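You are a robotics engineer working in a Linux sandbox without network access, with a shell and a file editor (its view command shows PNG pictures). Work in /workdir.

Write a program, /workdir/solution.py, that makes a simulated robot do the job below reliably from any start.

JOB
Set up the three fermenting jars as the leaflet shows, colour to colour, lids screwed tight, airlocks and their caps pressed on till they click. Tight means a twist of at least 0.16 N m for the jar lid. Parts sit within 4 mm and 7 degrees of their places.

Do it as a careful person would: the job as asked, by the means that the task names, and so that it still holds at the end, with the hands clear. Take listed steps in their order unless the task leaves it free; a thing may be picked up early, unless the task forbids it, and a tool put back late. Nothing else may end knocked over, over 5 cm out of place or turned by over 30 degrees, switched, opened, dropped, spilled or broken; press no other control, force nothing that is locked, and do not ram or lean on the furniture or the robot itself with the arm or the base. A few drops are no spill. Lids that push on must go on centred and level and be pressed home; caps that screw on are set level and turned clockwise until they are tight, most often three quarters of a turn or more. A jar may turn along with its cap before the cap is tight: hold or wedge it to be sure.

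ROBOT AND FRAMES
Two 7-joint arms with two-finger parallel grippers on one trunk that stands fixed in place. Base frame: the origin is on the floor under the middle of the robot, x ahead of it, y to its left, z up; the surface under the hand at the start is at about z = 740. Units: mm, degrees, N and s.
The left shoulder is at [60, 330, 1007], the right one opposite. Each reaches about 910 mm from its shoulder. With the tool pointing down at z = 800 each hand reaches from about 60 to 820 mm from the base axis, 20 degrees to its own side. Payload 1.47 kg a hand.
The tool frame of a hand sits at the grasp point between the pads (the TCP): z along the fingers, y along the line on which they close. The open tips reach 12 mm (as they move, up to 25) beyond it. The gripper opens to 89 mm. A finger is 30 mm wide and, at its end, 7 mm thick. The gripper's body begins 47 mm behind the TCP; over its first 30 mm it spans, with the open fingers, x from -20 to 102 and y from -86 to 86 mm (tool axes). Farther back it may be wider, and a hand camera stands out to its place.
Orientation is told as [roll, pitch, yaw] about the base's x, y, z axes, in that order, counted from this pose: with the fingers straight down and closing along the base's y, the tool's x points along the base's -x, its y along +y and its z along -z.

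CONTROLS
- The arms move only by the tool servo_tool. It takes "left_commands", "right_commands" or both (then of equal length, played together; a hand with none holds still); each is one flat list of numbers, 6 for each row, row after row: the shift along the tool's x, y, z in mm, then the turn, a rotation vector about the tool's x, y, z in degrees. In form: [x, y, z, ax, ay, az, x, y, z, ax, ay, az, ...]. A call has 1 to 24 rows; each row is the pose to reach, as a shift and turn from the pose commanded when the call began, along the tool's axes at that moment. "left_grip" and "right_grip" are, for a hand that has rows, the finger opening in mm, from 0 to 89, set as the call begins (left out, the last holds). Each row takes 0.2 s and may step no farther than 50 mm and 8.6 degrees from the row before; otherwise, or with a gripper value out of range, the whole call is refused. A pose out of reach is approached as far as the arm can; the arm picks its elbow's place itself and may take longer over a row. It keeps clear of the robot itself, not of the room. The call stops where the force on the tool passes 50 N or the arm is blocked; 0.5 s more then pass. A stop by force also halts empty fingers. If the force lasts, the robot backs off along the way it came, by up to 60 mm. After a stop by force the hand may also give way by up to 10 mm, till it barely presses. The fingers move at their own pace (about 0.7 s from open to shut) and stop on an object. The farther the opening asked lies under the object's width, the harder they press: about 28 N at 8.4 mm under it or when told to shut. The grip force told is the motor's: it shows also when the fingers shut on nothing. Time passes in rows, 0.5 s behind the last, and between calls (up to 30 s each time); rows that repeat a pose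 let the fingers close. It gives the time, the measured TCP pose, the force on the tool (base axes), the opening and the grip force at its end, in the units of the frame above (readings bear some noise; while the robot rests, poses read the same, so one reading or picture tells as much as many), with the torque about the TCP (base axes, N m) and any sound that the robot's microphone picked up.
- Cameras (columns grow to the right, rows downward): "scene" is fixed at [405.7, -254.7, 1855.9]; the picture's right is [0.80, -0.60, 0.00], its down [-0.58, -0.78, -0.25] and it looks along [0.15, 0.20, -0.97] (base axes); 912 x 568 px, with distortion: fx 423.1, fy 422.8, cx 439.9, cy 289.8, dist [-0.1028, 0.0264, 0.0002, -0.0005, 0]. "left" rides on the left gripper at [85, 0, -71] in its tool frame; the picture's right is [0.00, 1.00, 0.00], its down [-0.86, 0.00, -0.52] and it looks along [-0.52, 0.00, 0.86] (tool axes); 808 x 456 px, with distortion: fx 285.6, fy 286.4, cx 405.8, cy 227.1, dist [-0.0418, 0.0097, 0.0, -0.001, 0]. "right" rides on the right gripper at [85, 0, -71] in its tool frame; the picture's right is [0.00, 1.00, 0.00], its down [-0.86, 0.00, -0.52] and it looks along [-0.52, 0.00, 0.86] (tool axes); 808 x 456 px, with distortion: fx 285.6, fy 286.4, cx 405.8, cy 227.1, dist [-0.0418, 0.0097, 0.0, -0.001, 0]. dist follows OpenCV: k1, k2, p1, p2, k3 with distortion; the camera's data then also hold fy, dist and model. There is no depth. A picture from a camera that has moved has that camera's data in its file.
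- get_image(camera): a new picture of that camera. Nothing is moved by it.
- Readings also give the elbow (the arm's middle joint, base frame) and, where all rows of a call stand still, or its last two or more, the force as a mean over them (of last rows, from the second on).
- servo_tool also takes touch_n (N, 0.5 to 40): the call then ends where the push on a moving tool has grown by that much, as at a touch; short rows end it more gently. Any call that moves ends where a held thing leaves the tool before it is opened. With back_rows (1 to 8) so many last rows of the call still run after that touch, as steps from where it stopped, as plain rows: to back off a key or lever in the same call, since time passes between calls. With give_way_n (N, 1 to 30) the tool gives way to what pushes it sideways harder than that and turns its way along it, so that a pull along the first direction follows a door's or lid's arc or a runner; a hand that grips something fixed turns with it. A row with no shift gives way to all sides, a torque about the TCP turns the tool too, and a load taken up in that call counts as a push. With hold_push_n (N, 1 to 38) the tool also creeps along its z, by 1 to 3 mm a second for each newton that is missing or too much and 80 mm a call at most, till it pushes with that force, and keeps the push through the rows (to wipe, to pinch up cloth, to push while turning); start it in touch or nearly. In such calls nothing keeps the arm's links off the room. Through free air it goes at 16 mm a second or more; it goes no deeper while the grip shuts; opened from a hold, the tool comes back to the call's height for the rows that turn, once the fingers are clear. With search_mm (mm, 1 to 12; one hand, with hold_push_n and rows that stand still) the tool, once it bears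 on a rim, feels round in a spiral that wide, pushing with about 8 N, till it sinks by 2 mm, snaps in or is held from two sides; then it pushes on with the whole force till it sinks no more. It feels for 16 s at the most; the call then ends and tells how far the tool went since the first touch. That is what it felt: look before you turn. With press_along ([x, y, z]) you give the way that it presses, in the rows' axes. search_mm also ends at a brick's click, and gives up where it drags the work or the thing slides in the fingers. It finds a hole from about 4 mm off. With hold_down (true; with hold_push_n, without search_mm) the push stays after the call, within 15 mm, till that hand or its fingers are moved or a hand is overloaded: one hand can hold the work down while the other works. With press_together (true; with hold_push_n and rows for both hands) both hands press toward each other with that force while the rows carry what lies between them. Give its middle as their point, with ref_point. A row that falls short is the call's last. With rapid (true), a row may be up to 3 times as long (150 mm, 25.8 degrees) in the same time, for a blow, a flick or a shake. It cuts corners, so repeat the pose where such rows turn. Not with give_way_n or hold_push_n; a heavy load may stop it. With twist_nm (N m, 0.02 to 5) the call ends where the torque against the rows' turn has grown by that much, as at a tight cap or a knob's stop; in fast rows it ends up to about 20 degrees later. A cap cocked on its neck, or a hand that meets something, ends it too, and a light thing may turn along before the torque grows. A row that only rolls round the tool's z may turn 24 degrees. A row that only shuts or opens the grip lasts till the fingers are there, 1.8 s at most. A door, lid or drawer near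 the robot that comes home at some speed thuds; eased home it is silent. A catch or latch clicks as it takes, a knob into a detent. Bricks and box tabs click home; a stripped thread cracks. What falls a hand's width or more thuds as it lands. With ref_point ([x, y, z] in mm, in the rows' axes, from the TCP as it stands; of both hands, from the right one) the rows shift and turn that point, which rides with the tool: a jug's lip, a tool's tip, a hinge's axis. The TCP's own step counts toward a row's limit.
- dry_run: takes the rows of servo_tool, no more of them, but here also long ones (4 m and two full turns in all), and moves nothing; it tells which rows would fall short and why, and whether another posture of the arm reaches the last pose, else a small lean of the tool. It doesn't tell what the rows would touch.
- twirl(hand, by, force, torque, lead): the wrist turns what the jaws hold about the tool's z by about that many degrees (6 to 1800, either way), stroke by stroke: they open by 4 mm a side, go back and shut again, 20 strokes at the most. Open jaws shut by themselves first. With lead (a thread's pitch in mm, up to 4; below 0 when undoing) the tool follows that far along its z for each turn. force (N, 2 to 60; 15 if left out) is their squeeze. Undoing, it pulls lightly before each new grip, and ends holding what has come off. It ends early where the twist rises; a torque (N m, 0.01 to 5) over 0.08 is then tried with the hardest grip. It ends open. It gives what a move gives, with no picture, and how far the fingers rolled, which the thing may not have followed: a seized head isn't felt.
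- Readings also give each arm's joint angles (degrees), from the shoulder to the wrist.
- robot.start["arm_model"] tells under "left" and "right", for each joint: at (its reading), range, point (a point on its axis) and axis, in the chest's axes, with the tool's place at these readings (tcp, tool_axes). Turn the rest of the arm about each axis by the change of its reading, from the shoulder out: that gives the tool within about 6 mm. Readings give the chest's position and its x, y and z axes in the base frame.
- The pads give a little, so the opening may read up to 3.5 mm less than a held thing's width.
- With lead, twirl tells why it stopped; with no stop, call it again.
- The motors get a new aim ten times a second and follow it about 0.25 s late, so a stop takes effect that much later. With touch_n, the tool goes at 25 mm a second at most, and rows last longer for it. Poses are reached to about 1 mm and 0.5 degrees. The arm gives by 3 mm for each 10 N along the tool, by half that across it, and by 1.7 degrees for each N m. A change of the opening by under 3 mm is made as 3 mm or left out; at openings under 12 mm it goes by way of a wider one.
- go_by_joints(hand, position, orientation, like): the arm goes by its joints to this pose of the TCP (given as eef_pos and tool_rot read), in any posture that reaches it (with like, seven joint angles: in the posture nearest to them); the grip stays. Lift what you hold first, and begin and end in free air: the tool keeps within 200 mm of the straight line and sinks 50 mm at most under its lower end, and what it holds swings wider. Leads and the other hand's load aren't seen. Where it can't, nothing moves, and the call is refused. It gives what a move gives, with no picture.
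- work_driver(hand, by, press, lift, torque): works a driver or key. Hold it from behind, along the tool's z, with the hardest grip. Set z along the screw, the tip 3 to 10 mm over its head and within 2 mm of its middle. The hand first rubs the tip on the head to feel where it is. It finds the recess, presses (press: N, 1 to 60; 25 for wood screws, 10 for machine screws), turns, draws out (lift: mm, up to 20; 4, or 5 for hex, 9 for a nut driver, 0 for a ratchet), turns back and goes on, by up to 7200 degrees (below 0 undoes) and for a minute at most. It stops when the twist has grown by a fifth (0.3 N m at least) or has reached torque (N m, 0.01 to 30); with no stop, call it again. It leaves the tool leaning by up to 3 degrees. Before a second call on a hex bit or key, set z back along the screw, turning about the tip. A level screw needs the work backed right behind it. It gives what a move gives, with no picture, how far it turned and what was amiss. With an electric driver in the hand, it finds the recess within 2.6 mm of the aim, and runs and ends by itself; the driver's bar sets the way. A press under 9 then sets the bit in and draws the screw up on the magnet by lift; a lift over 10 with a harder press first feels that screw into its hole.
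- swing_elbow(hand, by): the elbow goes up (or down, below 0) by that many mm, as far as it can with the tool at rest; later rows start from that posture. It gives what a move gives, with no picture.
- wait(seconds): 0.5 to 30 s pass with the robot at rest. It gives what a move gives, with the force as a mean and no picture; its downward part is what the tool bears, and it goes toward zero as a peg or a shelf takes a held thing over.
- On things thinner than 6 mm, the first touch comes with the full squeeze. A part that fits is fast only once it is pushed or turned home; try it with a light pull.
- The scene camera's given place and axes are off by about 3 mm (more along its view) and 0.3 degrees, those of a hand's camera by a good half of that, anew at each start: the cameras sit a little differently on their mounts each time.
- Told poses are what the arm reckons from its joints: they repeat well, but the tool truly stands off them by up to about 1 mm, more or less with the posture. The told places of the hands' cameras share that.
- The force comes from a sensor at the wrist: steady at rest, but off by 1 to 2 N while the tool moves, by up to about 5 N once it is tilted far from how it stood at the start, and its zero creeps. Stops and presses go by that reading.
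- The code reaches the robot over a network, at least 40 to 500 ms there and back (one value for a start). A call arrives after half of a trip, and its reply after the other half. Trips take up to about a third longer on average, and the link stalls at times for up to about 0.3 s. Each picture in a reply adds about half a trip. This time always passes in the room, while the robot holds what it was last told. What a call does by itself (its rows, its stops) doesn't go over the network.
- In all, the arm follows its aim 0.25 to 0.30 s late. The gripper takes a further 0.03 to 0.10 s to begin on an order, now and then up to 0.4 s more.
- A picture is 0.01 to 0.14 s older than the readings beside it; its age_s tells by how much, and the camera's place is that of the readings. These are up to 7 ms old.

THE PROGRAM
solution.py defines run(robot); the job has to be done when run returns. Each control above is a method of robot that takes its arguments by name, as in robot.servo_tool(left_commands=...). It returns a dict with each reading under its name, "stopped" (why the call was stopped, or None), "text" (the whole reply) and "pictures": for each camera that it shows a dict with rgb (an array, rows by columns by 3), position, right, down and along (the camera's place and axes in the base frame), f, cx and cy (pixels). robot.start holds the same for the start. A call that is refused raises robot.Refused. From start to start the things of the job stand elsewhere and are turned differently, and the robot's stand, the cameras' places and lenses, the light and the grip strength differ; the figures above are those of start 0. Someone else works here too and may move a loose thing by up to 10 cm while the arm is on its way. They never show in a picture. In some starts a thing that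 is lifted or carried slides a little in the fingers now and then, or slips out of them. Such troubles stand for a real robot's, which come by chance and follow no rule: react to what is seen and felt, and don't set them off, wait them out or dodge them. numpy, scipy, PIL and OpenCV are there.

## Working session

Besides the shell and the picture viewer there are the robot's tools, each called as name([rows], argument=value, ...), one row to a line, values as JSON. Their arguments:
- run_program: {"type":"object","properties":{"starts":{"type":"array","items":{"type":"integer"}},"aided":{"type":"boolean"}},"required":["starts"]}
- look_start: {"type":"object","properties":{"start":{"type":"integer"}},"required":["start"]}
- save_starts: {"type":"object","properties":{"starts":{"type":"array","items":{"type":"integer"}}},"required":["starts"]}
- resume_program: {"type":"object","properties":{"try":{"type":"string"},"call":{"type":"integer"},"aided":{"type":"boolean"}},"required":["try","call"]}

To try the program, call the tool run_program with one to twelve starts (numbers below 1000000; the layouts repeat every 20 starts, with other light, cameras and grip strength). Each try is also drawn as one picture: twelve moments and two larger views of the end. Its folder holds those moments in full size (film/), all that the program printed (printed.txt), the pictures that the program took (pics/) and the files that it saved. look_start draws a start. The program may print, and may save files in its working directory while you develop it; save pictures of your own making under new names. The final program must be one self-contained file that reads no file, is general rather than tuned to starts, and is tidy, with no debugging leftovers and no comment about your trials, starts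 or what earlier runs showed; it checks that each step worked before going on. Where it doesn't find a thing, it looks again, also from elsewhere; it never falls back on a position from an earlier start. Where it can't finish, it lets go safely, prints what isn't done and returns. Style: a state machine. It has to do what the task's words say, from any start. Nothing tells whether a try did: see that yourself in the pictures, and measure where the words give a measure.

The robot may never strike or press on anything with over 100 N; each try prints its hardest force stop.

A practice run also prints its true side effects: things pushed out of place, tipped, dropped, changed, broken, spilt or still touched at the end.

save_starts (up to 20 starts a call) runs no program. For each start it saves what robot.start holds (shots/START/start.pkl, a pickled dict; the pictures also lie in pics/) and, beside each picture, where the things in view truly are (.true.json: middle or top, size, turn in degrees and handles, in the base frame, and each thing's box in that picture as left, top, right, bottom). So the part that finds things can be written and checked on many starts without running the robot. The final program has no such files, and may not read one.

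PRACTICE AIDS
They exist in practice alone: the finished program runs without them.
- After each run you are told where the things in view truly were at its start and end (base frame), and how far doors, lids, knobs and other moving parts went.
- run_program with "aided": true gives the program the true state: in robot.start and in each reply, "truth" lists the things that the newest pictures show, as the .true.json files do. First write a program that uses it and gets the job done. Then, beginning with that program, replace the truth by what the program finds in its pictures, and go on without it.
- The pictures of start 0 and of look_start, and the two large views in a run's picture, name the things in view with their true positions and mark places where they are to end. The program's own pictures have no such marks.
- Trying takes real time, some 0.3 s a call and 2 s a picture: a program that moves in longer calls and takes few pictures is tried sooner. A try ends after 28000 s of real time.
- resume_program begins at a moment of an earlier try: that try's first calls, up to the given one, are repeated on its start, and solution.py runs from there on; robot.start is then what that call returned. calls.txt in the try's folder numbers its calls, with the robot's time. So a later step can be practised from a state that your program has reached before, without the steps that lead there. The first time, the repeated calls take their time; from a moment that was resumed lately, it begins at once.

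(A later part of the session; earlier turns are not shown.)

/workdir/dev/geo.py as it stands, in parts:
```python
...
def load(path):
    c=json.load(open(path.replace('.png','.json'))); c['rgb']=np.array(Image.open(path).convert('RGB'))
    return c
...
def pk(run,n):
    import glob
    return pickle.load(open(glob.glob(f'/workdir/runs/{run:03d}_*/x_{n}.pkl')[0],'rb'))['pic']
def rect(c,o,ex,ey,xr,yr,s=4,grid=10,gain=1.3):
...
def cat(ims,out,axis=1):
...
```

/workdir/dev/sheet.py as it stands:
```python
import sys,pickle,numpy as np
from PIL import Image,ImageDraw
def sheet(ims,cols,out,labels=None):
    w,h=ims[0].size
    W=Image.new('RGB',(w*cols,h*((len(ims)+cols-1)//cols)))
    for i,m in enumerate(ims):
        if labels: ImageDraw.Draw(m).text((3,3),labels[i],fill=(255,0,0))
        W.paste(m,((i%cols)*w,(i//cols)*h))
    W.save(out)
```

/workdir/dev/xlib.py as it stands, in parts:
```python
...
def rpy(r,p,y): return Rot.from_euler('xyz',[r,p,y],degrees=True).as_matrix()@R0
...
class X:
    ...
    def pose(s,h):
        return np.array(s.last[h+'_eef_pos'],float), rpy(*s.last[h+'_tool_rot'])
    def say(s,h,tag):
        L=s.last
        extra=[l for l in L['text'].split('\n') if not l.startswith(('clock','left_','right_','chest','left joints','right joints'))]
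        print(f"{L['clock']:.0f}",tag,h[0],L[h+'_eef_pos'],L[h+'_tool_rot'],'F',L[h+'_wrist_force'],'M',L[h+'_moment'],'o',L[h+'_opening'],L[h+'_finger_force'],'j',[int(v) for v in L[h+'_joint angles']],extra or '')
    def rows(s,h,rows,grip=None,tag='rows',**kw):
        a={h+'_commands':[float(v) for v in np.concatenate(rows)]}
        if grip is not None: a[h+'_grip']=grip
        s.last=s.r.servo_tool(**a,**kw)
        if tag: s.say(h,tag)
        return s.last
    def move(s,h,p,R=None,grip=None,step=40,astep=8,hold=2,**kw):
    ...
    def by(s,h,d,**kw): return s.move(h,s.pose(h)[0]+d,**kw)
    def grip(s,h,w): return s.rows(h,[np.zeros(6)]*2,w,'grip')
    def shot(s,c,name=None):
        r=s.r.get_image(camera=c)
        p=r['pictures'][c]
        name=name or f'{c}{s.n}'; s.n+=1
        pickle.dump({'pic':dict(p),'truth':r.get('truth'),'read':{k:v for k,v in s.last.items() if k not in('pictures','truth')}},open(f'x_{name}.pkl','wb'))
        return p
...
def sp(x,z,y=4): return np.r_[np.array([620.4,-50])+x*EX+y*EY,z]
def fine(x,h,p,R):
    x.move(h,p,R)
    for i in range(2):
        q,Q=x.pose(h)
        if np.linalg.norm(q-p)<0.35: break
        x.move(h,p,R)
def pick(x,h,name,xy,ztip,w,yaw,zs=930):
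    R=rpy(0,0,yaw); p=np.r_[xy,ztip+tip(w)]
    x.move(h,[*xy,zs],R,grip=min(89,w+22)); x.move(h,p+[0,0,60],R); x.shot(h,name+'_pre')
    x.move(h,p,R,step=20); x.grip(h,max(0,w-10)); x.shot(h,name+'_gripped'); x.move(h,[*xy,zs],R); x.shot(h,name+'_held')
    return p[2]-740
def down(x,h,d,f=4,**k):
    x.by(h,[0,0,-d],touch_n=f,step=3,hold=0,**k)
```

View /workdir/pics/a.png

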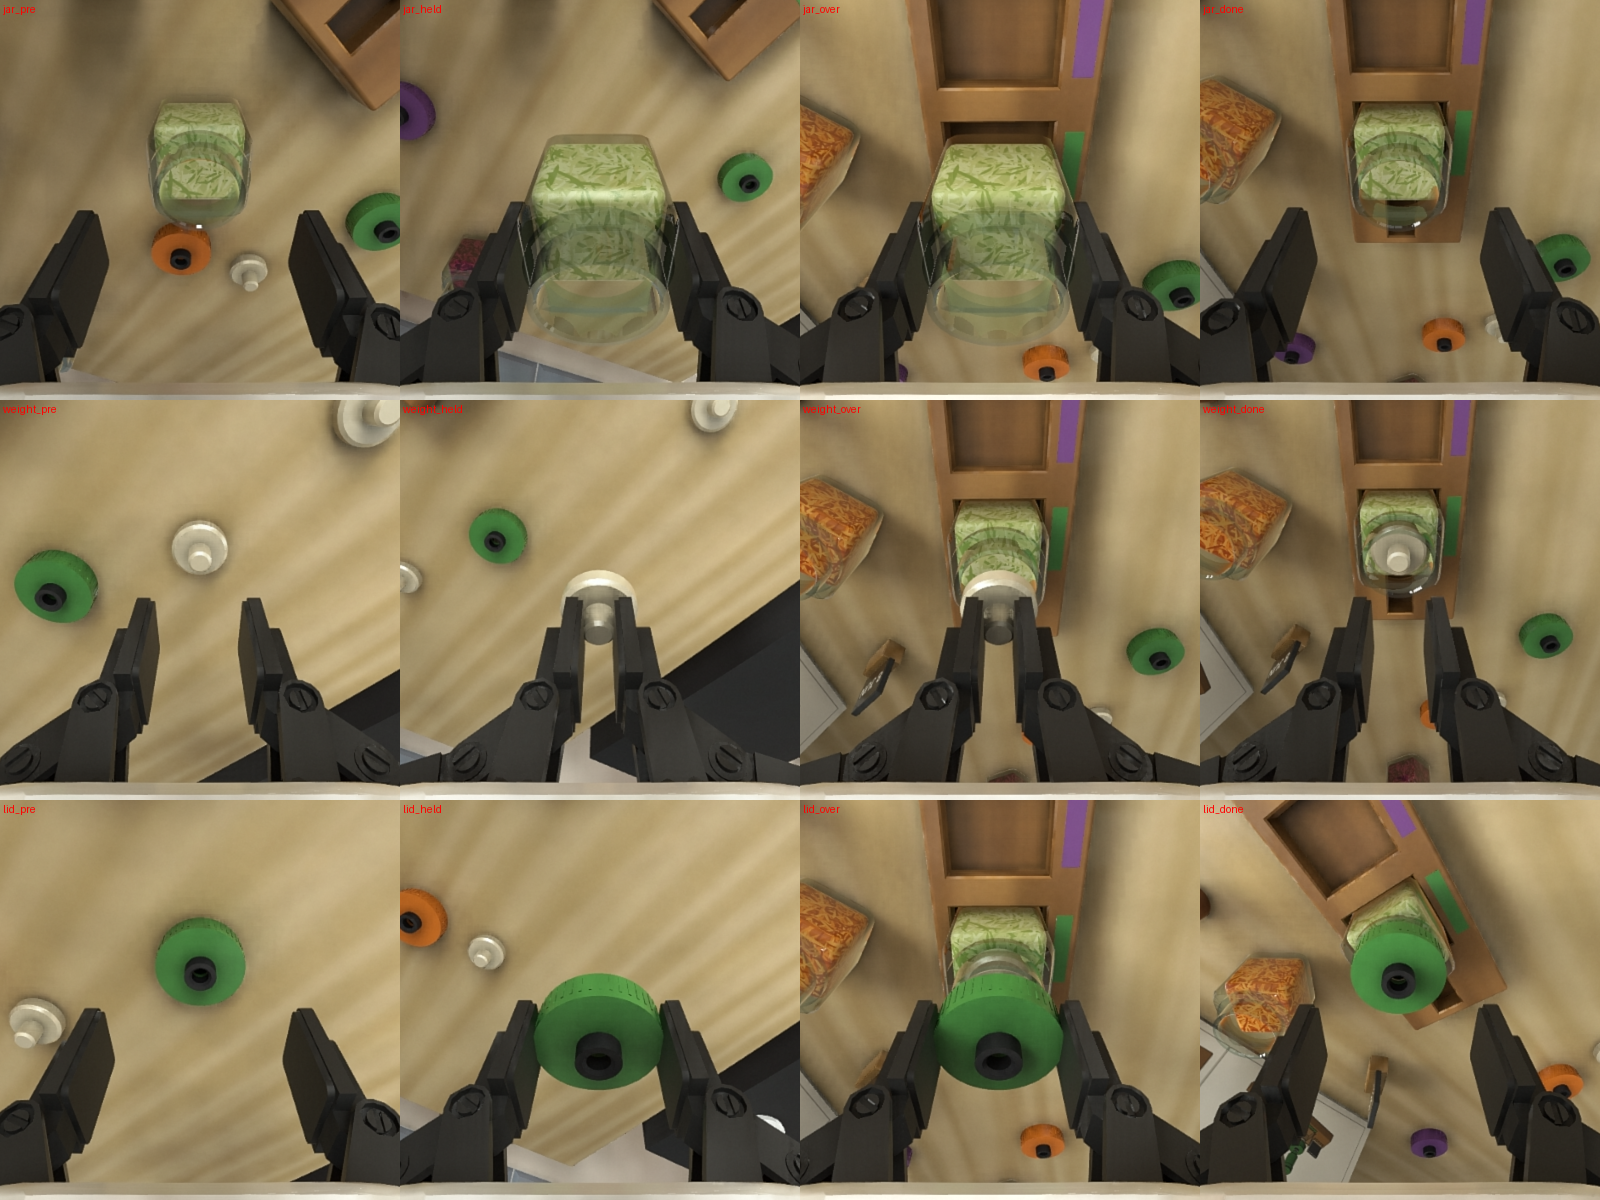

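```bash
cd /workdir; cat dev/xlib.py > solution.py; cat >> solution.py <<'E'
def run(robot):
    x=X(robot); h='left'
    x.move('left',[350,480,1000],rpy(0,0,180))
    # accuracy test with a tracked command
    rng=np.random.default_rng(0); p0,R=x.pose(h); c=np.zeros(3)
    for k,s in enumerate([30,30,30,30,3,3,3,0.5,0.5,0.5,0.5,0,0]):
        d=rng.uniform(-s,s,3); c+=d
        x.rows(h,[np.r_[R.T@d*u,0,0,0] for u in (0.5,1,1,1)],tag=None)
        print(s,(x.pose(h)[0]-p0-c).round(1),x.last[h+'_tool_rot'])
    h='right'
    a=np.radians(176); u=np.array([np.cos(a),np.sin(a),0])
    G=np.array([462,-120,757])-13*u
    R=rpy(0,45,-4); p=G-18.6*R[:,2]
    x.move(h,p+[0,0,150],R,grip=56); x.move(h,p-50*R[:,2],R); x.shot(h,'cup_pre'); x.move(h,p,R,step=15); x.grip(h,20); x.shot(h,'cup_gripped')
    x.by(h,[0,0,180]); x.shot(h,'cup_held')
    R=rpy(0,-45,-9)
    x.move(h,sp(-76,960)-18.6*R[:,2],R); fine(x,h,sp(-76,877.5+20)-18.6*R[:,2],R); x.shot(h,'cup_over')
    down(x,h,25,4); x.shot(h,'cup_touch')
    x.rows(h,[np.zeros(6)]*10,hold_push_n=30,search_mm=4,press_along=list(R.T@[0,0,-1.]))
    x.shot(h,'cup_in'); x.grip(h,50); x.by(h,-60*R[:,2]); x.shot(h,'cup_done')
    x.move(h,sp(-76,1000),rpy(0,0,-99)); x.move(h,sp(-76,960),rpy(0,20,-99)); x.shot(h,'cup_top')
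    x.move(h,sp(-76,1000),rpy(0,0,-99))
E
```

```text
(no output)
```

resume_program(try="runs/006_start0", call=58)

```text
start 0: the program ran to its end; ended at 184 s after 38 calls; force stops 0; side effects: none; picture: runs/007_start0/film.png
truly, at the start (base frame, mm): jar stand middle [620.0, -50.0, 755.0], turned -99.0 degrees; cabbage jar middle [674.0, 202.0, 778.0], turned 33.0 degrees; pickling weight middle [445.0, 96.0, 752.0], turned 11.0 degrees; airlock bell middle [882.0, -367.0, 755.0], turned -69.0 degrees; beetroot jar middle [691.0, 446.0, 778.0], turned -64.0 degrees; pickling weight middle [430.0, -23.0, 752.0], turned 109.0 degrees; airlock bell middle [616.0, -413.0, 755.0], turned -128.0 degrees; carrot jar middle [758.0, -1.0, 778.0], turned -42.0 degrees; pickling weight middle [558.0, 293.0, 752.0], turned -50.0 degrees; airlock bell middle [664.0, -436.0, 755.0], turned 3.0 degrees; wooden tamper middle [753.0, -96.0, 799.0], turned -30.0 degrees; date slate middle [775.0, 145.0, 770.0], turned 38.0 degrees; jar lid middle [502.0, 183.0, 751.0], turned -68.0 degrees; airlock cup middle [462.0, -120.0, 757.0], turned 176.0 degrees; airlock cap middle [471.0, -298.0, 746.0], turned 0.0 degrees; jar lid middle [825.0, 307.0, 751.0], turned 68.0 degrees
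truly, at the end (base frame, mm): jar stand middle [620.0, -50.0, 755.0], turned -99.0 degrees; cabbage jar middle [637.0, 23.0, 790.0], turned -9.0 degrees; pickling weight middle [637.0, 23.0, 812.0], turned -42.0 degrees; airlock bell middle [882.0, -367.0, 755.0], turned -69.0 degrees; beetroot jar middle [691.0, 446.0, 778.0], turned -64.0 degrees; pickling weight middle [430.0, -23.0, 752.0], turned 109.0 degrees; airlock bell middle [616.0, -413.0, 755.0], turned -128.0 degrees; carrot jar middle [758.0, -1.0, 778.0], turned -42.0 degrees; pickling weight middle [558.0, 293.0, 752.0], turned -50.0 degrees; airlock bell middle [664.0, -436.0, 755.0], turned 3.0 degrees; wooden tamper middle [753.0, -96.0, 799.0], turned -30.0 degrees; date slate middle [775.0, 145.0, 770.0], turned 38.0 degrees; jar lid middle [637.0, 23.0, 827.0], turned 154.0 degrees; airlock cup middle [637.0, 23.0, 866.0], turned 171.0 degrees; airlock cap middle [471.0, -298.0, 746.0], turned 0.0 degrees; jar lid middle [825.0, 307.0, 751.0], turned 68.0 degrees
2.0, 919.4] [0.2, 45.0, -4.0] F [-2.0, -1.4, -2.0] M [0.16, -0.06, -0.23] o 56.0 0.0 j [35, 43, -28, 70, 29, 115, -168] 
141 move r [523.9, -124.6, 805.8] [-0.3, 45.1, -4.2] F [-2.0, -1.7, -1.7] M [0.19, -0.08, -0.27] o 56.0 0.1 j [30, 59, -25, 60, 31, 109, -170] 
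143 move r [488.1, -122.7, 770.3] [-0.3, 45.0, -4.2] F [-1.9, -1.4, -1.5] M [0.16, -0.09, -0.23] o 56.0 0.0 j [36, 55, -28, 75, 32, 100, -174] 
144 grip r [488.1, -122.8, 770.3] [-0.3, 45.0, -4.2] F [-1.9, -1.7, -1.9] M [0.17, -0.05, -0.24] o 33.9 27.6 j [36, 55, -28, 75, 32, 100, -174] 
147 move r [488.2, -123.0, 950.3] [-0.3, 45.0, -4.3] F [-1.8, -1.5, -1.8] M [0.17, -0.07, -0.25] o 33.9 27.7 j [35, 42, -29, 66, 29, 120, -167] 
150 move r [622.2, 27.6, 973.6] [0.2, -45.4, -8.9] F [0.7, 1.8, 1.3] M [-0.16, 0.27, -0.17] o 33.9 27.8 j [87, 33, -57, 104, -14, 25, -116] 
152 move r [622.7, 26.3, 910.3] [0.3, -44.6, -9.0] F [0.9, 1.7, 1.2] M [-0.16, 0.29, -0.16] o 33.9 28.2 j [84, 39, -54, 107, -11, 18, -115] 
153 move r [624.0, 26.7, 911.3] [0.0, -45.0, -9.3] F [0.9, 1.9, 1.4] M [-0.18, 0.31, -0.19] o 33.9 28.1 j [85, 40, -55, 106, -11, 18, -114] 
154 move r [622.6, 26.2, 910.9] [0.0, -45.0, -8.8] F [0.8, 1.4, 1.2] M [-0.13, 0.28, -0.14] o 33.9 27.8 j [85, 39, -55, 107, -11, 18, -114] 
157 MISS [623.  26. 886.] r [623.2, 25.7, 892.4] [-0.1, -45.0, -8.8] F [0.9, 1.3, 2.5] M [-0.16, 0.32, -0.14] o 33.9 27.9 j [84, 41, -54, 107, -11, 16, -113] ["stopped in row 9 (right hand): the force on the tool changed by as much as was asked; the commanded pose now lies on the row's line, as far along as the tool got"]
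174 rows r [623.3, 24.2, 892.2] [0.7, -45.6, -9.3] F [3.6, 3.2, 8.6] M [-0.1, 0.06, -0.1] o 33.9 27.9 j [83, 41, -53, 108, -14, 15, -110] ['the right tool went since the first touch: [0.1, -1.5, -0.1]']
176 grip r [623.3, 24.4, 892.3] [0.6, -45.7, -9.2] F [0.9, 1.5, 1.7] M [-0.13, 0.32, -0.14] o 49.9 0.1 j [84, 41, -53, 108, -15, 15, -110] 
177 MISS [581.  31. 935.] r [579.4, 28.7, 928.5] [-0.2, -45.1, -8.7] F [0.6, 1.4, 1.6] M [-0.13, 0.27, -0.13] o 49.9 0.1 j [95, 34, -60, 113, -19, 20, -108] 
181 move r [636.4, 24.6, 1000.6] [0.0, 0.1, -99.3] F [0.1, 0.3, 0.2] M [-0.05, 0.01, 0.0] o 49.9 0.0 j [41, 56, -37, 29, 31, 98, -56] 
183 move r [635.8, 24.9, 959.7] [-0.2, 19.9, -99.1] F [-0.9, 0.2, 0.6] M [-0.06, -0.11, -0.05] o 49.9 0.0 j [52, 38, -39, 75, 44, 67, -74] 
184 move r [636.6, 23.9, 1000.1] [0.1, 0.0, -98.9] F [-0.8, 0.5, 0.4] M [-0.07, -0.12, 0.0] o 49.9 0.1 j [42, 56, -39, 30, 32, 98, -57]
```

```bash
cd /workdir; head -22 runs/007_start0/printed.txt | cut -c1-200; tail -1 runs/007_start0/calls.txt
```

```text
115 move l [349.0, 479.0, 999.9] [-0.1, -0.1, -179.8] F [-0.2, 0.3, -0.5] M [-0.03, -0.04, -0.01] o 63.5 0.0 j [-11, -30, -12, 139, -6, 71, -20] 
30 [-0.1 -0.8 -0.2] [-0.1, -0.1, -179.8]
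30 [ 0.3 -0.4 -0.1] [-0.1, 0.0, -179.8]
30 [ 0.2 -0.2  0.3] [-0.1, -0.1, -179.8]
30 [-0.  -0.3  0.1] [-0.1, -0.1, -179.8]
3 [-0.4 -0.5  0. ] [-0.1, -0.1, -179.8]
3 [ 0.4 -0.2 -0.2] [-0.1, -0.1, -179.8]
3 [ 0.3 -0.1  0.2] [-0.1, -0.1, -179.8]
0.5 [ 0.8 -0.2  0.2] [-0.1, -0.1, -179.8]
0.5 [ 0.7 -0.1 -0.3] [-0.1, -0.1, -179.8]
0.5 [ 0.1 -0.2  0.4] [-0.1, 0.0, -179.8]
0.5 [ 0.1 -0.1 -0.1] [-0.1, -0.1, -179.8]
0 [ 0.1 -0.1 -0. ] [-0.1, -0.1, -179.8]
0 [ 0.1 -0.1 -0. ] [-0.1, -0.1, -179.8]
139 move r [487.3, -122.0, 919.4] [0.2, 45.0, -4.0] F [-2.0, -1.4, -2.0] M [0.16, -0.06, -0.23] o 56.0 0.0 j [35, 43, -28, 70, 29, 115, -168] 
141 move r [523.9, -124.6, 805.8] [-0.3, 45.1, -4.2] F [-2.0, -1.7, -1.7] M [0.19, -0.08, -0.27] o 56.0 0.1 j [30, 59, -25, 60, 31, 109, -170] 
143 move r [488.1, -122.7, 770.3] [-0.3, 45.0, -4.2] F [-1.9, -1.4, -1.5] M [0.16, -0.09, -0.23] o 56.0 0.0 j [36, 55, -28, 75, 32, 100, -174] 
144 grip r [488.1, -122.8, 770.3] [-0.3, 45.0, -4.2] F [-1.9, -1.7, -1.9] M [0.17, -0.05, -0.24] o 33.9 27.6 j [36, 55, -28, 75, 32, 100, -174] 
147 move r [488.2, -123.0, 950.3] [-0.3, 45.0, -4.3] F [-1.8, -1.5, -1.8] M [0.17, -0.07, -0.25] o 33.9 27.7 j [35, 42, -29, 66, 29, 120, -167] 
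150 move r [622.2, 27.6, 973.6] [0.2, -45.4, -8.9] F [0.7, 1.8, 1.3] M [-0.16, 0.27, -0.17] o 33.9 27.8 j [87, 33, -57, 104, -14, 25, -116] 
152 move r [622.7, 26.3, 910.3] [0.3, -44.6, -9.0] F [0.9, 1.7, 1.2] M [-0.16, 0.29, -0.16] o 33.9 28.2 j [84, 39, -54, 107, -11, 18, -115] 
153 move r [624.0, 26.7, 911.3] [0.0, -45.0, -9.3] F [0.9, 1.9, 1.4] M [-0.18, 0.31, -0.19] o 33.9 28.1 j [85, 40, -55, 106, -11, 18, -114] 
96 184.3 s servo_tool
```

```bash
cd /workdir; sed -n 84,90p runs/007_start0/calls.txt; cat dev/xlib.py > solution.py; cat >> solution.py <<'E'
def run(robot):
    x=X(robot); h='right'
    R=x.pose(h)[1]
    for f in (12,20,30,38):
        x.rows(h,[np.zeros(6)]*6,hold_push_n=f,press_along=list(R.T@[0,0,-1.]))
        if 'click' in x.last['text']: print(x.last); break
    x.shot(h,'cup_in'); x.grip(h,50); x.by(h,-60*R[:,2]); x.shot(h,'cup_done')
    x.move(h,sp(-76,1000),rpy(0,0,-99)); x.move(h,sp(-76,960),rpy(0,20,-99)); x.shot(h,'cup_top')
    R=rpy(0,0,-99)
    x.move(h,sp(-76,960),R); x.shot(h,'cup_look')
    off=pick(x,h,'bell',[616,-413],763,19,-120,960)
    x.move(h,sp(-76,960),R); fine(x,h,sp(-76,905+off),R); x.shot(h,'bell_over')
    down(x,h,40,2); x.shot(h,'bell_in'); x.by(h,[0,0,1.5]); x.grip(h,26); x.by(h,[0,0,30]); x.shot(h,'bell_done'); x.move(h,sp(-76,960),rpy(0,20,-99)); x.shot(h,'bell_top'); x.move(h,sp(-76,960),R)
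    off=pick(x,h,'cap',[471,-298],742.5,40,-130,960)
    x.move(h,sp(-76,960),R); fine(x,h,sp(-76,910+off),R); x.shot(h,'cap_over')
    down(x,h,30,3); x.shot(h,'cap_touch')
    for f in (12,20,30,38):
        x.rows(h,[np.zeros(6)]*6,hold_push_n=f)
        if 'click' in x.last['text']: break
    x.shot(h,'cap_in'); x.grip(h,56); x.by(h,[0,0,40]); x.shot(h,'cap_done')
E
```

```text
84 154.1 s servo_tool
85 154.2 s get_image
86 156.6 s servo_tool
87 156.6 s get_image
88 173.9 s servo_tool
89 174.0 s get_image
90 175.7 s servo_tool
```

resume_program(try="runs/007_start0", call=86)

```text
start 0: the program ran to its end; ended at 233 s after 58 calls; force stops 0; side effects: none; picture: runs/008_start0/film.png
truly, at the start (base frame, mm): jar stand middle [620.0, -50.0, 755.0], turned -99.0 degrees; cabbage jar middle [674.0, 202.0, 778.0], turned 33.0 degrees; pickling weight middle [445.0, 96.0, 752.0], turned 11.0 degrees; airlock bell middle [882.0, -367.0, 755.0], turned -69.0 degrees; beetroot jar middle [691.0, 446.0, 778.0], turned -64.0 degrees; pickling weight middle [430.0, -23.0, 752.0], turned 109.0 degrees; airlock bell middle [616.0, -413.0, 755.0], turned -128.0 degrees; carrot jar middle [758.0, -1.0, 778.0], turned -42.0 degrees; pickling weight middle [558.0, 293.0, 752.0], turned -50.0 degrees; airlock bell middle [664.0, -436.0, 755.0], turned 3.0 degrees; wooden tamper middle [753.0, -96.0, 799.0], turned -30.0 degrees; date slate middle [775.0, 145.0, 770.0], turned 38.0 degrees; jar lid middle [502.0, 183.0, 751.0], turned -68.0 degrees; airlock cup middle [462.0, -120.0, 757.0], turned 176.0 degrees; airlock cap middle [471.0, -298.0, 746.0], turned 0.0 degrees; jar lid middle [825.0, 307.0, 751.0], turned 68.0 degrees
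truly, at the end (base frame, mm): jar stand middle [620.0, -50.0, 755.0], turned -99.0 degrees; cabbage jar middle [637.0, 25.0, 790.0], turned -9.0 degrees; pickling weight middle [637.0, 26.0, 812.0], turned -41.0 degrees; airlock bell middle [882.0, -367.0, 755.0], turned -69.0 degrees; beetroot jar middle [691.0, 446.0, 778.0], turned -64.0 degrees; pickling weight middle [430.0, -23.0, 752.0], turned 109.0 degrees; carrot jar middle [758.0, -1.0, 778.0], turned -42.0 degrees; pickling weight middle [558.0, 293.0, 752.0], turned -50.0 degrees; airlock bell middle [664.0, -436.0, 755.0], turned 3.0 degrees; wooden tamper middle [753.0, -96.0, 799.0], turned -30.0 degrees; date slate middle [775.0, 145.0, 770.0], turned 38.0 degrees; jar lid middle [637.0, 25.0, 827.0], turned 154.0 degrees; airlock cup middle [637.0, 25.0, 865.0], turned 172.0 degrees; airlock cap middle [637.0, 25.0, 898.0], turned 36.0 degrees; jar lid middle [825.0, 307.0, 751.0], turned 68.0 degrees; airlock cup middle [635.0, -485.0, 757.0], turned 173.0 degrees
0.02, 0.01] o 26.1 0.0 j [47, 52, -37, 47, 29, 87, -60] 
206 move r [471.1, -298.2, 960.4] [0.1, 0.0, -130.1] F [-0.1, -0.1, 0.3] M [0.01, -0.01, 0.01] o 62.1 0.0 j [68, -21, -58, 128, -20, 64, -29] 
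208 move r [470.6, -297.8, 826.1] [-0.2, 0.1, -129.6] F [-0.1, 0.0, 0.3] M [-0.01, -0.02, 0.0] o 62.1 0.0 j [76, 8, -71, 139, 13, 38, -56] 
209 move r [471.6, -297.9, 766.9] [0.2, 0.0, -130.1] F [-0.2, 0.2, 0.5] M [-0.03, -0.04, 0.01] o 62.1 0.0 j [60, 20, -53, 139, 32, 31, -69] 
211 grip r [471.5, -298.0, 766.8] [0.2, 0.0, -130.1] F [0.1, 0.4, 0.5] M [-0.06, 0.01, 0.0] o 39.1 22.7 j [60, 20, -53, 139, 32, 31, -69] 
213 move r [471.6, -298.4, 960.4] [0.0, -0.1, -130.1] F [-0.2, 0.7, 0.0] M [-0.11, -0.04, 0.0] o 39.1 23.7 j [70, -21, -59, 128, -20, 64, -28] 
216 move r [636.2, 25.1, 958.8] [0.0, -0.3, -99.2] F [-0.3, 0.0, 0.4] M [0.01, -0.05, 0.0] o 39.1 23.4 j [48, 53, -41, 46, 31, 88, -60] 
218 move r [635.9, 24.3, 936.8] [-0.2, 0.3, -98.7] F [-0.6, 0.3, -0.1] M [-0.04, -0.09, 0.0] o 39.1 23.8 j [50, 52, -40, 52, 31, 84, -62] 
219 move r [636.7, 25.2, 936.9] [0.2, 0.1, -99.2] F [-0.6, -0.2, -0.3] M [0.03, -0.09, 0.0] o 39.1 23.3 j [50, 52, -41, 52, 31, 83, -61] 
220 move r [636.5, 24.2, 936.7] [0.0, -0.3, -98.7] F [-0.3, 0.5, 0.0] M [-0.08, -0.06, 0.0] o 39.1 23.1 j [50, 52, -41, 51, 31, 84, -61] 
222 MISS [636.  24. 907.] r [636.4, 24.1, 927.5] [0.0, -0.3, -98.7] F [-0.4, 0.4, 0.6] M [-0.03, -0.1, 0.0] o 39.1 23.7 j [51, 53, -43, 53, 33, 83, -62] ["stopped in row 5 (right hand): the force on the tool changed by as much as was asked; the commanded pose now lies on the row's line, as far along as the tool got"]
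224 rows r [637.2, 24.4, 919.7] [0.4, -0.1, -98.6] F [-1.1, 0.6, 11.6] M [-0.14, -0.06, 0.01] o 39.1 23.9 j [52, 53, -43, 55, 33, 81, -63] 
226 rows r [638.0, 25.4, 917.9] [0.8, 0.3, -98.6] F [-1.5, -0.3, 18.1] M [-0.06, -0.02, 0.0] o 39.1 23.4 j [52, 53, -43, 56, 33, 80, -63] 
228 rows r [638.1, 25.7, 905.6] [0.8, 0.3, -98.6] F [-2.1, -0.1, 21.5] M [-0.01, -0.01, -0.03] o 39.1 23.4 j [53, 53, -42, 57, 33, 78, -63] ['heard: snap']
230 rows r [638.8, 26.0, 881.9] [0.8, 0.5, -98.6] F [-5.6, -0.7, 25.7] M [-0.19, -0.09, -0.04] o 38.3 26.4 j [53, 54, -41, 60, 34, 75, -64] 
232 grip r [638.5, 26.0, 881.8] [0.8, 0.5, -98.7] F [0.0, 0.4, 0.3] M [-0.06, 0.0, 0.01] o 56.0 0.1 j [53, 54, -41, 60, 33, 75, -64] 
233 MISS [638.  26. 922.] r [636.8, 23.5, 902.9] [-0.1, -0.2, -98.7] F [-0.5, 0.3, 0.1] M [-0.06, -0.07, 0.0] o 56.0 0.0 j [52, 53, -41, 57, 32, 79, -63]
```

```bash
cd /workdir; grep -v ' move ' runs/008_start0/printed.txt | cut -c1-330; python3 - <<'E'
import sys; sys.path.insert(0,'dev')
from geo import *
from sheet import *
N=[(7,'cup_pre'),(7,'cup_held'),(7,'cup_over'),(8,'cup_in'),(8,'cup_top'),(8,'cup_look'),(8,'bell_over'),(8,'bell_done'),(8,'bell_top'),(8,'cap_over'),(8,'cap_in'),(8,'cap_done')]
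sheet([Image.fromarray(pk(*n)['rgb']).crop((256,86,556,386)).resize((400,400),Image.BICUBIC) for n in N],4,'pics/a.png',[n[1] for n in N])
E
```

```text
158 rows r [623.4, 25.9, 892.2] [0.0, -45.2, -8.9] F [-2.7, -0.5, 12.2] M [-0.34, 0.38, -0.19] o 33.9 28.3 j [84, 42, -54, 107, -11, 16, -113] 
160 rows r [623.9, 26.5, 891.8] [0.1, -45.5, -9.1] F [-4.6, -2.5, 20.6] M [-0.45, 0.42, -0.21] o 33.9 28.2 j [84, 42, -54, 107, -11, 16, -112] 
162 rows r [625.2, 26.6, 890.4] [0.6, -46.1, -9.5] F [-6.1, -3.0, 28.0] M [-0.48, -0.02, -0.29] o 33.9 28.0 j [84, 43, -54, 107, -12, 15, -112] ['heard: snap']
164 rows r [625.8, 26.7, 890.3] [0.8, -46.8, -9.8] F [-8.5, -4.0, 37.0] M [-0.65, 0.03, -0.32] o 33.9 27.8 j [85, 43, -55, 107, -12, 14, -111] 
166 grip r [626.1, 26.6, 890.5] [0.7, -46.9, -9.7] F [0.8, 1.7, 1.7] M [-0.16, 0.31, -0.16] o 49.9 0.1 j [85, 43, -55, 107, -12, 14, -110] 
168 MISS [584.  33. 933.] r [582.6, 32.8, 907.3] [-0.1, -45.2, -8.7] F [0.8, 1.6, 1.8] M [-0.15, 0.31, -0.15] o 49.9 0.0 j [94, 37, -59, 113, -15, 18, -108] 
178 MISS [ 616. -413.  960.] r [615.6, -413.7, 961.9] [0.0, 0.1, -119.9] F [-0.3, 0.4, 0.4] M [-0.06, -0.05, 0.0] o 41.2 0.1 j [38, 29, -59, 93, 26, 71, -86] 
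183 grip r [616.7, -413.5, 788.4] [0.1, 0.1, -120.4] F [-0.2, 0.7, 0.3] M [-0.1, -0.04, 0.01] o 18.8 26.9 j [32, 43, -48, 103, 40, 52, -93] 
195 MISS [636.  24. 913.] r [636.5, 24.8, 926.3] [0.0, 0.1, -99.1] F [0.0, 0.5, 1.1] M [-0.09, 0.0, 0.01] o 18.8 27.3 j [51, 52, -40, 54, 31, 82, -62] ["stopped in row 11 (right hand): the force on the tool changed by as much as was asked; the commanded pose now lies on the row's line, as far along as the tool got"]
198 grip r [636.4, 24.8, 927.3] [0.0, 0.2, -99.1] F [-0.2, 0.3, 0.4] M [-0.05, -0.03, 0.01] o 26.1 0.1 j [50, 52, -40, 54, 31, 82, -61] 
211 grip r [471.5, -298.0, 766.8] [0.2, 0.0, -130.1] F [0.1, 0.4, 0.5] M [-0.06, 0.01, 0.0] o 39.1 22.7 j [60, 20, -53, 139, 32, 31, -69] 
222 MISS [636.  24. 907.] r [636.4, 24.1, 927.5] [0.0, -0.3, -98.7] F [-0.4, 0.4, 0.6] M [-0.03, -0.1, 0.0] o 39.1 23.7 j [51, 53, -43, 53, 33, 83, -62] ["stopped in row 5 (right hand): the force on the tool changed by as much as was asked; the commanded pose now lies on the row's line, as far along as the tool got"]
224 rows r [637.2, 24.4, 919.7] [0.4, -0.1, -98.6] F [-1.1, 0.6, 11.6] M [-0.14, -0.06, 0.01] o 39.1 23.9 j [52, 53, -43, 55, 33, 81, -63] 
226 rows r [638.0, 25.4, 917.9] [0.8, 0.3, -98.6] F [-1.5, -0.3, 18.1] M [-0.06, -0.02, 0.0] o 39.1 23.4 j [52, 53, -43, 56, 33, 80, -63] 
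228 rows r [638.1, 25.7, 905.6] [0.8, 0.3, -98.6] F [-2.1, -0.1, 21.5] M [-0.01, -0.01, -0.03] o 39.1 23.4 j [53, 53, -42, 57, 33, 78, -63] ['heard: snap']
230 rows r [638.8, 26.0, 881.9] [0.8, 0.5, -98.6] F [-5.6, -0.7, 25.7] M [-0.19, -0.09, -0.04] o 38.3 26.4 j [53, 54, -41, 60, 34, 75, -64] 
232 grip r [638.5, 26.0, 881.8] [0.8, 0.5, -98.7] F [0.0, 0.4, 0.3] M [-0.06, 0.0, 0.01] o 56.0 0.1 j [53, 54, -41, 60, 33, 75, -64] 
233 MISS [638.  26. 922.] r [636.8, 23.5, 902.9] [-0.1, -0.2, -98.7] F [-0.5, 0.3, 0.1] M [-0.06, -0.07, 0.0] o 56.0 0.0 j [52, 53, -41, 57, 32, 79, -63] 
```

View /workdir/pics/a.png

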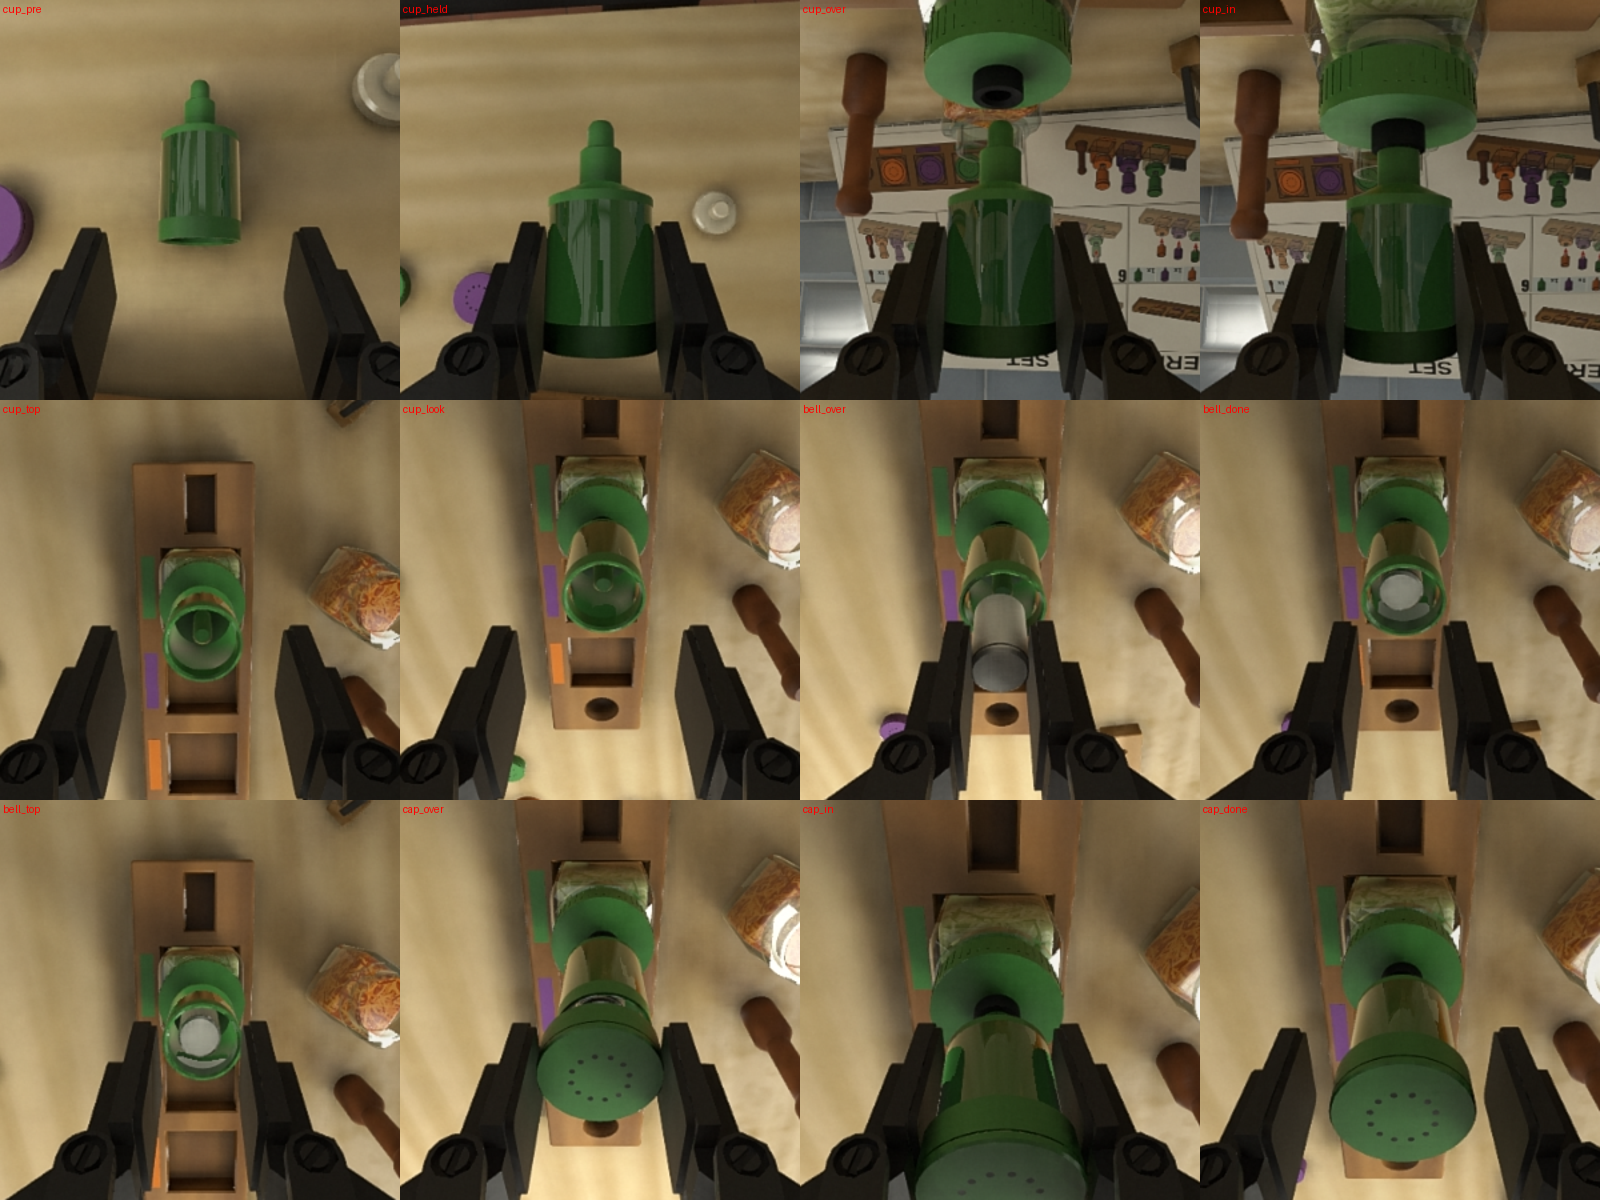

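```bash
cd /workdir; cat dev/xlib.py > solution.py; cat >> solution.py <<'E'
def run(robot):
    x=X(robot); h='right'
    R=x.pose(h)[1]; dn=R.T@[0,0,-1.]
    x.rows(h,[np.zeros(6)]*10,hold_push_n=30,press_along=list(dn)); print({k:v for k,v in x.last.items() if not k.startswith(('left_','right_','chest','text'))})
    x.last=robot.wait(seconds=1); x.say(h,'wait')
    x.rows(h,[np.zeros(6)]*3,tag='zero')
    x.grip(h,50)
    for i in range(3): x.rows(h,[np.r_[-dn*2,0,0,0]]*3,tag='up2')
    x.rows(h,[np.r_[-dn*40,0,0,0]]*3,tag='up40')
    x.move(h,sp(-76,1000),rpy(0,0,-99),grip=22); x.move(h,sp(-76,935))
    x.by(h,[0,0,-20],touch_n=3,step=3,hold=0)
    x.rows(h,[np.zeros(6)]*10,hold_push_n=35)
    x.last=robot.wait(seconds=1); x.say(h,'wait')
    for i in range(3): x.rows(h,[np.r_[0,0,-2,0,0,0]]*3,tag='up2')
    x.rows(h,[np.r_[0,0,-20,0,0,0]]*3,tag='up20')
    x.rows(h,[np.r_[0,0,3*i,0,0,0] for i in range(1,15)],touch_n=35,tag='touch35')
    x.last=robot.wait(seconds=1); x.say(h,'wait')
    for i in range(3): x.rows(h,[np.r_[0,0,-2,0,0,0]]*3,tag='up2')
    x.rows(h,[np.r_[0,0,-20,0,0,0]]*3,tag='up20')
E
```

```text
(no output)
```

resume_program(try="runs/007_start0", call=86)

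```text
start 0: the program ran to its end; ended at 194 s after 23 calls; force stops 0; side effects: none; picture: runs/009_start0/film.png
truly, at the start (base frame, mm): jar stand middle [620.0, -50.0, 755.0], turned -99.0 degrees; cabbage jar middle [674.0, 202.0, 778.0], turned 33.0 degrees; pickling weight middle [445.0, 96.0, 752.0], turned 11.0 degrees; airlock bell middle [882.0, -367.0, 755.0], turned -69.0 degrees; beetroot jar middle [691.0, 446.0, 778.0], turned -64.0 degrees; pickling weight middle [430.0, -23.0, 752.0], turned 109.0 degrees; airlock bell middle [616.0, -413.0, 755.0], turned -128.0 degrees; carrot jar middle [758.0, -1.0, 778.0], turned -42.0 degrees; pickling weight middle [558.0, 293.0, 752.0], turned -50.0 degrees; airlock bell middle [664.0, -436.0, 755.0], turned 3.0 degrees; wooden tamper middle [753.0, -96.0, 799.0], turned -30.0 degrees; date slate middle [775.0, 145.0, 770.0], turned 38.0 degrees; jar lid middle [502.0, 183.0, 751.0], turned -68.0 degrees; airlock cup middle [462.0, -120.0, 757.0], turned 176.0 degrees; airlock cap middle [471.0, -298.0, 746.0], turned 0.0 degrees; jar lid middle [825.0, 307.0, 751.0], turned 68.0 degrees
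truly, at the end (base frame, mm): jar stand middle [620.0, -50.0, 755.0], turned -99.0 degrees; cabbage jar middle [636.0, 24.0, 790.0], turned -9.0 degrees; airlock bell middle [882.0, -367.0, 755.0], turned -69.0 degrees; beetroot jar middle [691.0, 446.0, 778.0], turned -64.0 degrees; pickling weight middle [430.0, -23.0, 752.0], turned 109.0 degrees; airlock bell middle [616.0, -413.0, 755.0], turned -128.0 degrees; carrot jar middle [758.0, -1.0, 778.0], turned -42.0 degrees; pickling weight middle [558.0, 293.0, 752.0], turned -50.0 degrees; airlock bell middle [664.0, -436.0, 755.0], turned 3.0 degrees; wooden tamper middle [753.0, -96.0, 799.0], turned -30.0 degrees; date slate middle [775.0, 145.0, 770.0], turned 38.0 degrees; jar lid middle [636.0, 24.0, 828.0], turned 155.0 degrees; airlock cup middle [636.0, 24.0, 865.0], turned -176.0 degrees; airlock cap middle [471.0, -298.0, 746.0], turned 0.0 degrees; jar lid middle [825.0, 307.0, 751.0], turned 68.0 degrees; airlock cup middle [635.0, -485.0, 757.0], turned 173.0 degrees
-113] 
170 MISS [ 636.   24. 1000.] r [626.2, 27.0, 941.1] [15.2, -28.3, -38.8] F [0.7, 1.6, 1.1] M [-0.19, 0.21, -0.11] o 22.0 0.1 j [76, 34, -47, 96, 2, 35, -107] ['stopped in row 4 (right hand): the held thing left the tool; the commanded pose is now the measured one']
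171 move r [636.2, 23.9, 935.0] [15.1, -28.4, -38.7] F [0.3, 1.2, 1.7] M [-0.14, 0.21, -0.07] o 22.0 0.2 j [74, 36, -46, 95, 3, 35, -108] 
173 MISS [636.  24. 915.] r [636.3, 25.4, 925.4] [15.1, -28.4, -38.7] F [0.6, 2.1, 1.8] M [-0.17, 0.25, -0.1] o 22.0 0.1 j [73, 36, -45, 95, 3, 34, -108] ["stopped in row 6 (right hand): the force on the tool changed by as much as was asked; the commanded pose now lies on the row's line, as far along as the tool got"]
176 rows r [661.6, 19.9, 924.9] [16.3, -29.3, -39.8] F [-1.3, -3.4, 35.4] M [-0.77, 0.45, -0.15] o 22.3 2.0 j [69, 39, -43, 91, 4, 33, -109] 
178 wait r [661.5, 19.1, 924.2] [16.4, -29.5, -39.8] F [-0.6, -3.1, 35.1] M [-0.74, 0.43, -0.1] o 24.1 8.3 j [69, 39, -43, 92, 4, 33, -108] 
180 up2 r [661.4, 19.4, 924.6] [16.1, -29.8, -39.5] F [0.9, 1.9, 4.5] M [-0.15, 0.23, -0.09] o 12.5 0.1 j [69, 39, -43, 92, 3, 33, -108] ['stopped in row 3 (right hand): the held thing left the tool; the commanded pose is now the measured one']
182 up2 r [660.5, 19.4, 925.7] [16.2, -29.9, -39.4] F [0.3, 2.0, 4.1] M [-0.18, 0.21, -0.1] o 21.5 0.2 j [69, 39, -43, 92, 3, 33, -108] 
183 up2 r [658.4, 20.0, 927.2] [16.1, -29.8, -39.4] F [0.1, 2.2, 3.2] M [-0.16, 0.2, -0.09] o 21.2 0.0 j [70, 38, -43, 92, 2, 33, -108] 
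184 up20 r [648.3, 21.1, 943.2] [16.1, -29.8, -39.3] F [0.7, 1.3, 1.5] M [-0.14, 0.24, -0.08] o 21.5 0.0 j [72, 36, -45, 93, 1, 34, -107] 
187 touch35 r [671.0, 17.1, 907.6] [16.0, -29.8, -39.3] F [0.4, 1.3, 1.3] M [-0.15, 0.2, -0.08] o 21.2 0.1 j [66, 41, -41, 91, 3, 31, -108] 
189 wait r [671.0, 17.1, 907.9] [16.1, -29.8, -39.3] F [0.4, 1.7, 1.4] M [-0.2, 0.19, -0.11] o 21.2 0.1 j [66, 41, -41, 91, 3, 31, -108] 
190 up2 r [670.2, 18.0, 909.8] [16.1, -29.8, -39.4] F [0.9, 1.7, 1.3] M [-0.2, 0.25, -0.13] o 21.5 0.1 j [66, 41, -41, 91, 3, 31, -108] 
192 up2 r [668.8, 18.3, 911.8] [16.1, -29.8, -39.4] F [0.8, 1.7, 1.4] M [-0.2, 0.24, -0.13] o 21.5 0.0 j [67, 40, -41, 91, 2, 32, -108] 
193 up2 r [667.5, 18.1, 913.0] [16.1, -29.8, -39.4] F [0.9, 1.5, 1.4] M [-0.17, 0.26, -0.1] o 21.5 0.0 j [67, 40, -41, 91, 2, 32, -108] 
194 up20 r [656.8, 19.9, 929.7] [16.1, -29.8, -39.3] F [0.5, 1.5, 1.2] M [-0.17, 0.2, -0.1] o 21.5 0.1 j [70, 38, -44, 92, 3, 33, -108]
```

```bash
cd /workdir; head -8 runs/009_start0/printed.txt | cut -c1-250
```

```text
159 rows r [625.3, 26.2, 890.5] [0.5, -46.1, -9.6] F [-6.8, -3.2, 28.7] M [-0.49, 0.22, -0.28] o 33.9 27.7 j [84, 43, -54, 107, -12, 15, -112] ['heard: snap']
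{'stopped': None, 'clock': 159.2, "right joints allow a turn about the tool's z of": [340.0, -90.0], 'heard': 'snap', 'pictures': {}}
161 wait r [625.4, 26.5, 890.5] [0.6, -46.2, -9.6] F [-6.2, -2.6, 28.6] M [-0.49, 0.2, -0.31] o 33.9 27.5 j [84, 43, -54, 107, -12, 15, -111] 
162 zero r [625.5, 26.6, 890.4] [0.6, -46.2, -9.6] F [-6.0, -2.6, 28.4] M [-0.47, 0.17, -0.28] o 33.9 28.0 j [84, 43, -54, 107, -12, 15, -111] 
164 grip r [625.7, 26.5, 889.8] [0.6, -46.5, -9.6] F [0.7, 1.7, 1.7] M [-0.15, 0.29, -0.16] o 49.9 0.0 j [85, 43, -55, 107, -12, 14, -111] 
165 up2 r [622.4, 26.3, 873.5] [0.0, -45.1, -9.2] F [0.6, 1.9, 1.7] M [-0.18, 0.28, -0.17] o 49.9 0.0 j [83, 43, -53, 107, -12, 14, -111] 
166 up2 r [622.6, 26.0, 875.8] [0.0, -45.1, -9.2] F [0.6, 1.8, 1.9] M [-0.16, 0.31, -0.17] o 49.9 0.0 j [83, 43, -53, 107, -12, 14, -111] 
168 up2 r [622.6, 26.1, 876.5] [0.0, -45.1, -9.2] F [0.6, 1.6, 1.6] M [-0.15, 0.28, -0.15] o 49.9 0.0 j [83, 43, -53, 107, -12, 15, -111] 
```

```bash
cd /workdir; python3 - <<'E'
import json,collections,numpy as np
L=[]
for s in range(20):
    T=json.load(open(f'shots/{s}/pics/000_scene.true.json'))['things']
    seen={}
    for c in ('scene','left','right'):
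        for t in json.load(open(f'shots/{s}/pics/000_{c}.true.json'))['things']: seen[(t['name'],tuple(t['centre']))]=t
    T=list(seen.values())
    for t in T:
        x,y,_=t['centre']; d=min(np.hypot(x-60,y-330),np.hypot(x-60,y+330))
        nn=min((np.hypot(x-u['centre'][0],y-u['centre'][1]),u['name']) for u in T if u is not t and u['name']!='jar stand')
        L.append((round(d),s,t['name'],x,y,t['yaw'],round(nn[0]),nn[1]))
L.sort(reverse=True)
for l in L[:22]: print(l)
print(sum(l[0]>715 for l in L),len(L)); print(L[-4:])
print(sorted([l[6:]+(l[2],) for l in L if l[2]!='jar stand'])[:24:2])
E
python3 - <<'E'
import sys; sys.path.insert(0,'/workdir/dev')
from geo import *
ims=[]
for s in range(20):
    c=load(f'/workdir/shots/{s}/pics/000_scene.png')
    ims.append(rect(c,[0,0,740],[0,-1,0],[1,0,0],(-850,900),(180,1200),0.26,200,gain=1.0))
cat([cat(ims[i:i+4],None) for i in range(0,20,4)],'/workdir/pics/a.png',0)
E
```

```text
(871, 13, 'pickling weight', 926.0, 237.0, 82.0, 278, 'beetroot jar')
(859, 19, 'jar lid', 917.0, 382.0, -141.0, 128, 'cabbage jar')
(857, 18, 'pickling weight', 914.0, 399.0, -3.0, 198, 'jar lid')
(854, 6, 'pickling weight', 910.0, 251.0, -175.0, 198, 'cabbage jar')
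(842, 2, 'pickling weight', 897.0, 235.0, -1.0, 181, 'cabbage jar')
(839, 9, 'carrot jar', 894.0, 243.0, -42.0, 165, 'pickling weight')
(827, 12, 'airlock bell', 879.0, -445.0, 114.0, 238, 'airlock bell')
(826, 16, 'jar lid', 885.0, 378.0, 122.0, 179, 'pickling weight')
(823, 0, 'airlock bell', 882.0, -367.0, -69.0, 229, 'airlock bell')
(819, 8, 'jar lid', 876.0, 260.0, 167.0, 139, 'date slate')
(812, 5, 'carrot jar', 865.0, 225.0, -133.0, 160, 'jar lid')
(807, 11, 'airlock bell', 852.0, -177.0, -114.0, 88, 'date slate')
(803, 15, 'airlock bell', 863.0, -345.0, 156.0, 217, 'wooden tamper')
(802, 1, 'cabbage jar', 861.0, 293.0, -110.0, 144, 'beetroot jar')
(797, 17, 'airlock bell', 811.0, -64.0, -109.0, 122, 'date slate')
(797, 16, 'airlock bell', 812.0, -67.0, -92.0, 107, 'airlock cup')
(795, 17, 'airlock cap', 855.0, -339.0, -100.0, 278, 'airlock bell')
(795, 6, 'pickling weight', 797.0, 33.0, -17.0, 98, 'wooden tamper')
(794, 8, 'airlock cap', 841.0, -472.0, -99.0, 216, 'airlock bell')
(792, 11, 'carrot jar', 824.0, 123.0, -132.0, 177, 'jar lid')
(788, 13, 'airlock cup', 839.0, -449.0, -39.0, 181, 'airlock bell')
(785, 1, 'airlock bell', 825.0, -505.0, -137.0, 43, 'airlock bell')
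62 320
[(330, 10, 'airlock cap', 389.0, -360.0, -5.0, 146, 'airlock bell'), (329, 7, 'pickling weight', 368.0, 215.0, -143.0, 234, 'beetroot jar'), (322, 2, 'airlock cup', 381.0, -299.0, -98.0, 97, 'wooden tamper'), (316, 13, 'jar lid', 342.0, 187.0, -89.0, 118, 'jar lid')]
[(43, 'airlock bell', 'airlock bell'), (49, 'airlock bell', 'airlock bell'), (53, 'airlock bell', 'airlock bell'), (60, 'airlock bell', 'airlock bell'), (63, 'airlock bell', 'airlock cap'), (65, 'airlock bell', 'wooden tamper'), (66, 'airlock bell', 'date slate'), (66, 'date slate', 'pickling weight'), (67, 'airlock bell', 'airlock bell'), (68, 'airlock bell', 'cabbage jar'), (70, 'date slate', 'pickling weight'), (71, 'airlock bell', 'airlock cap')]
```

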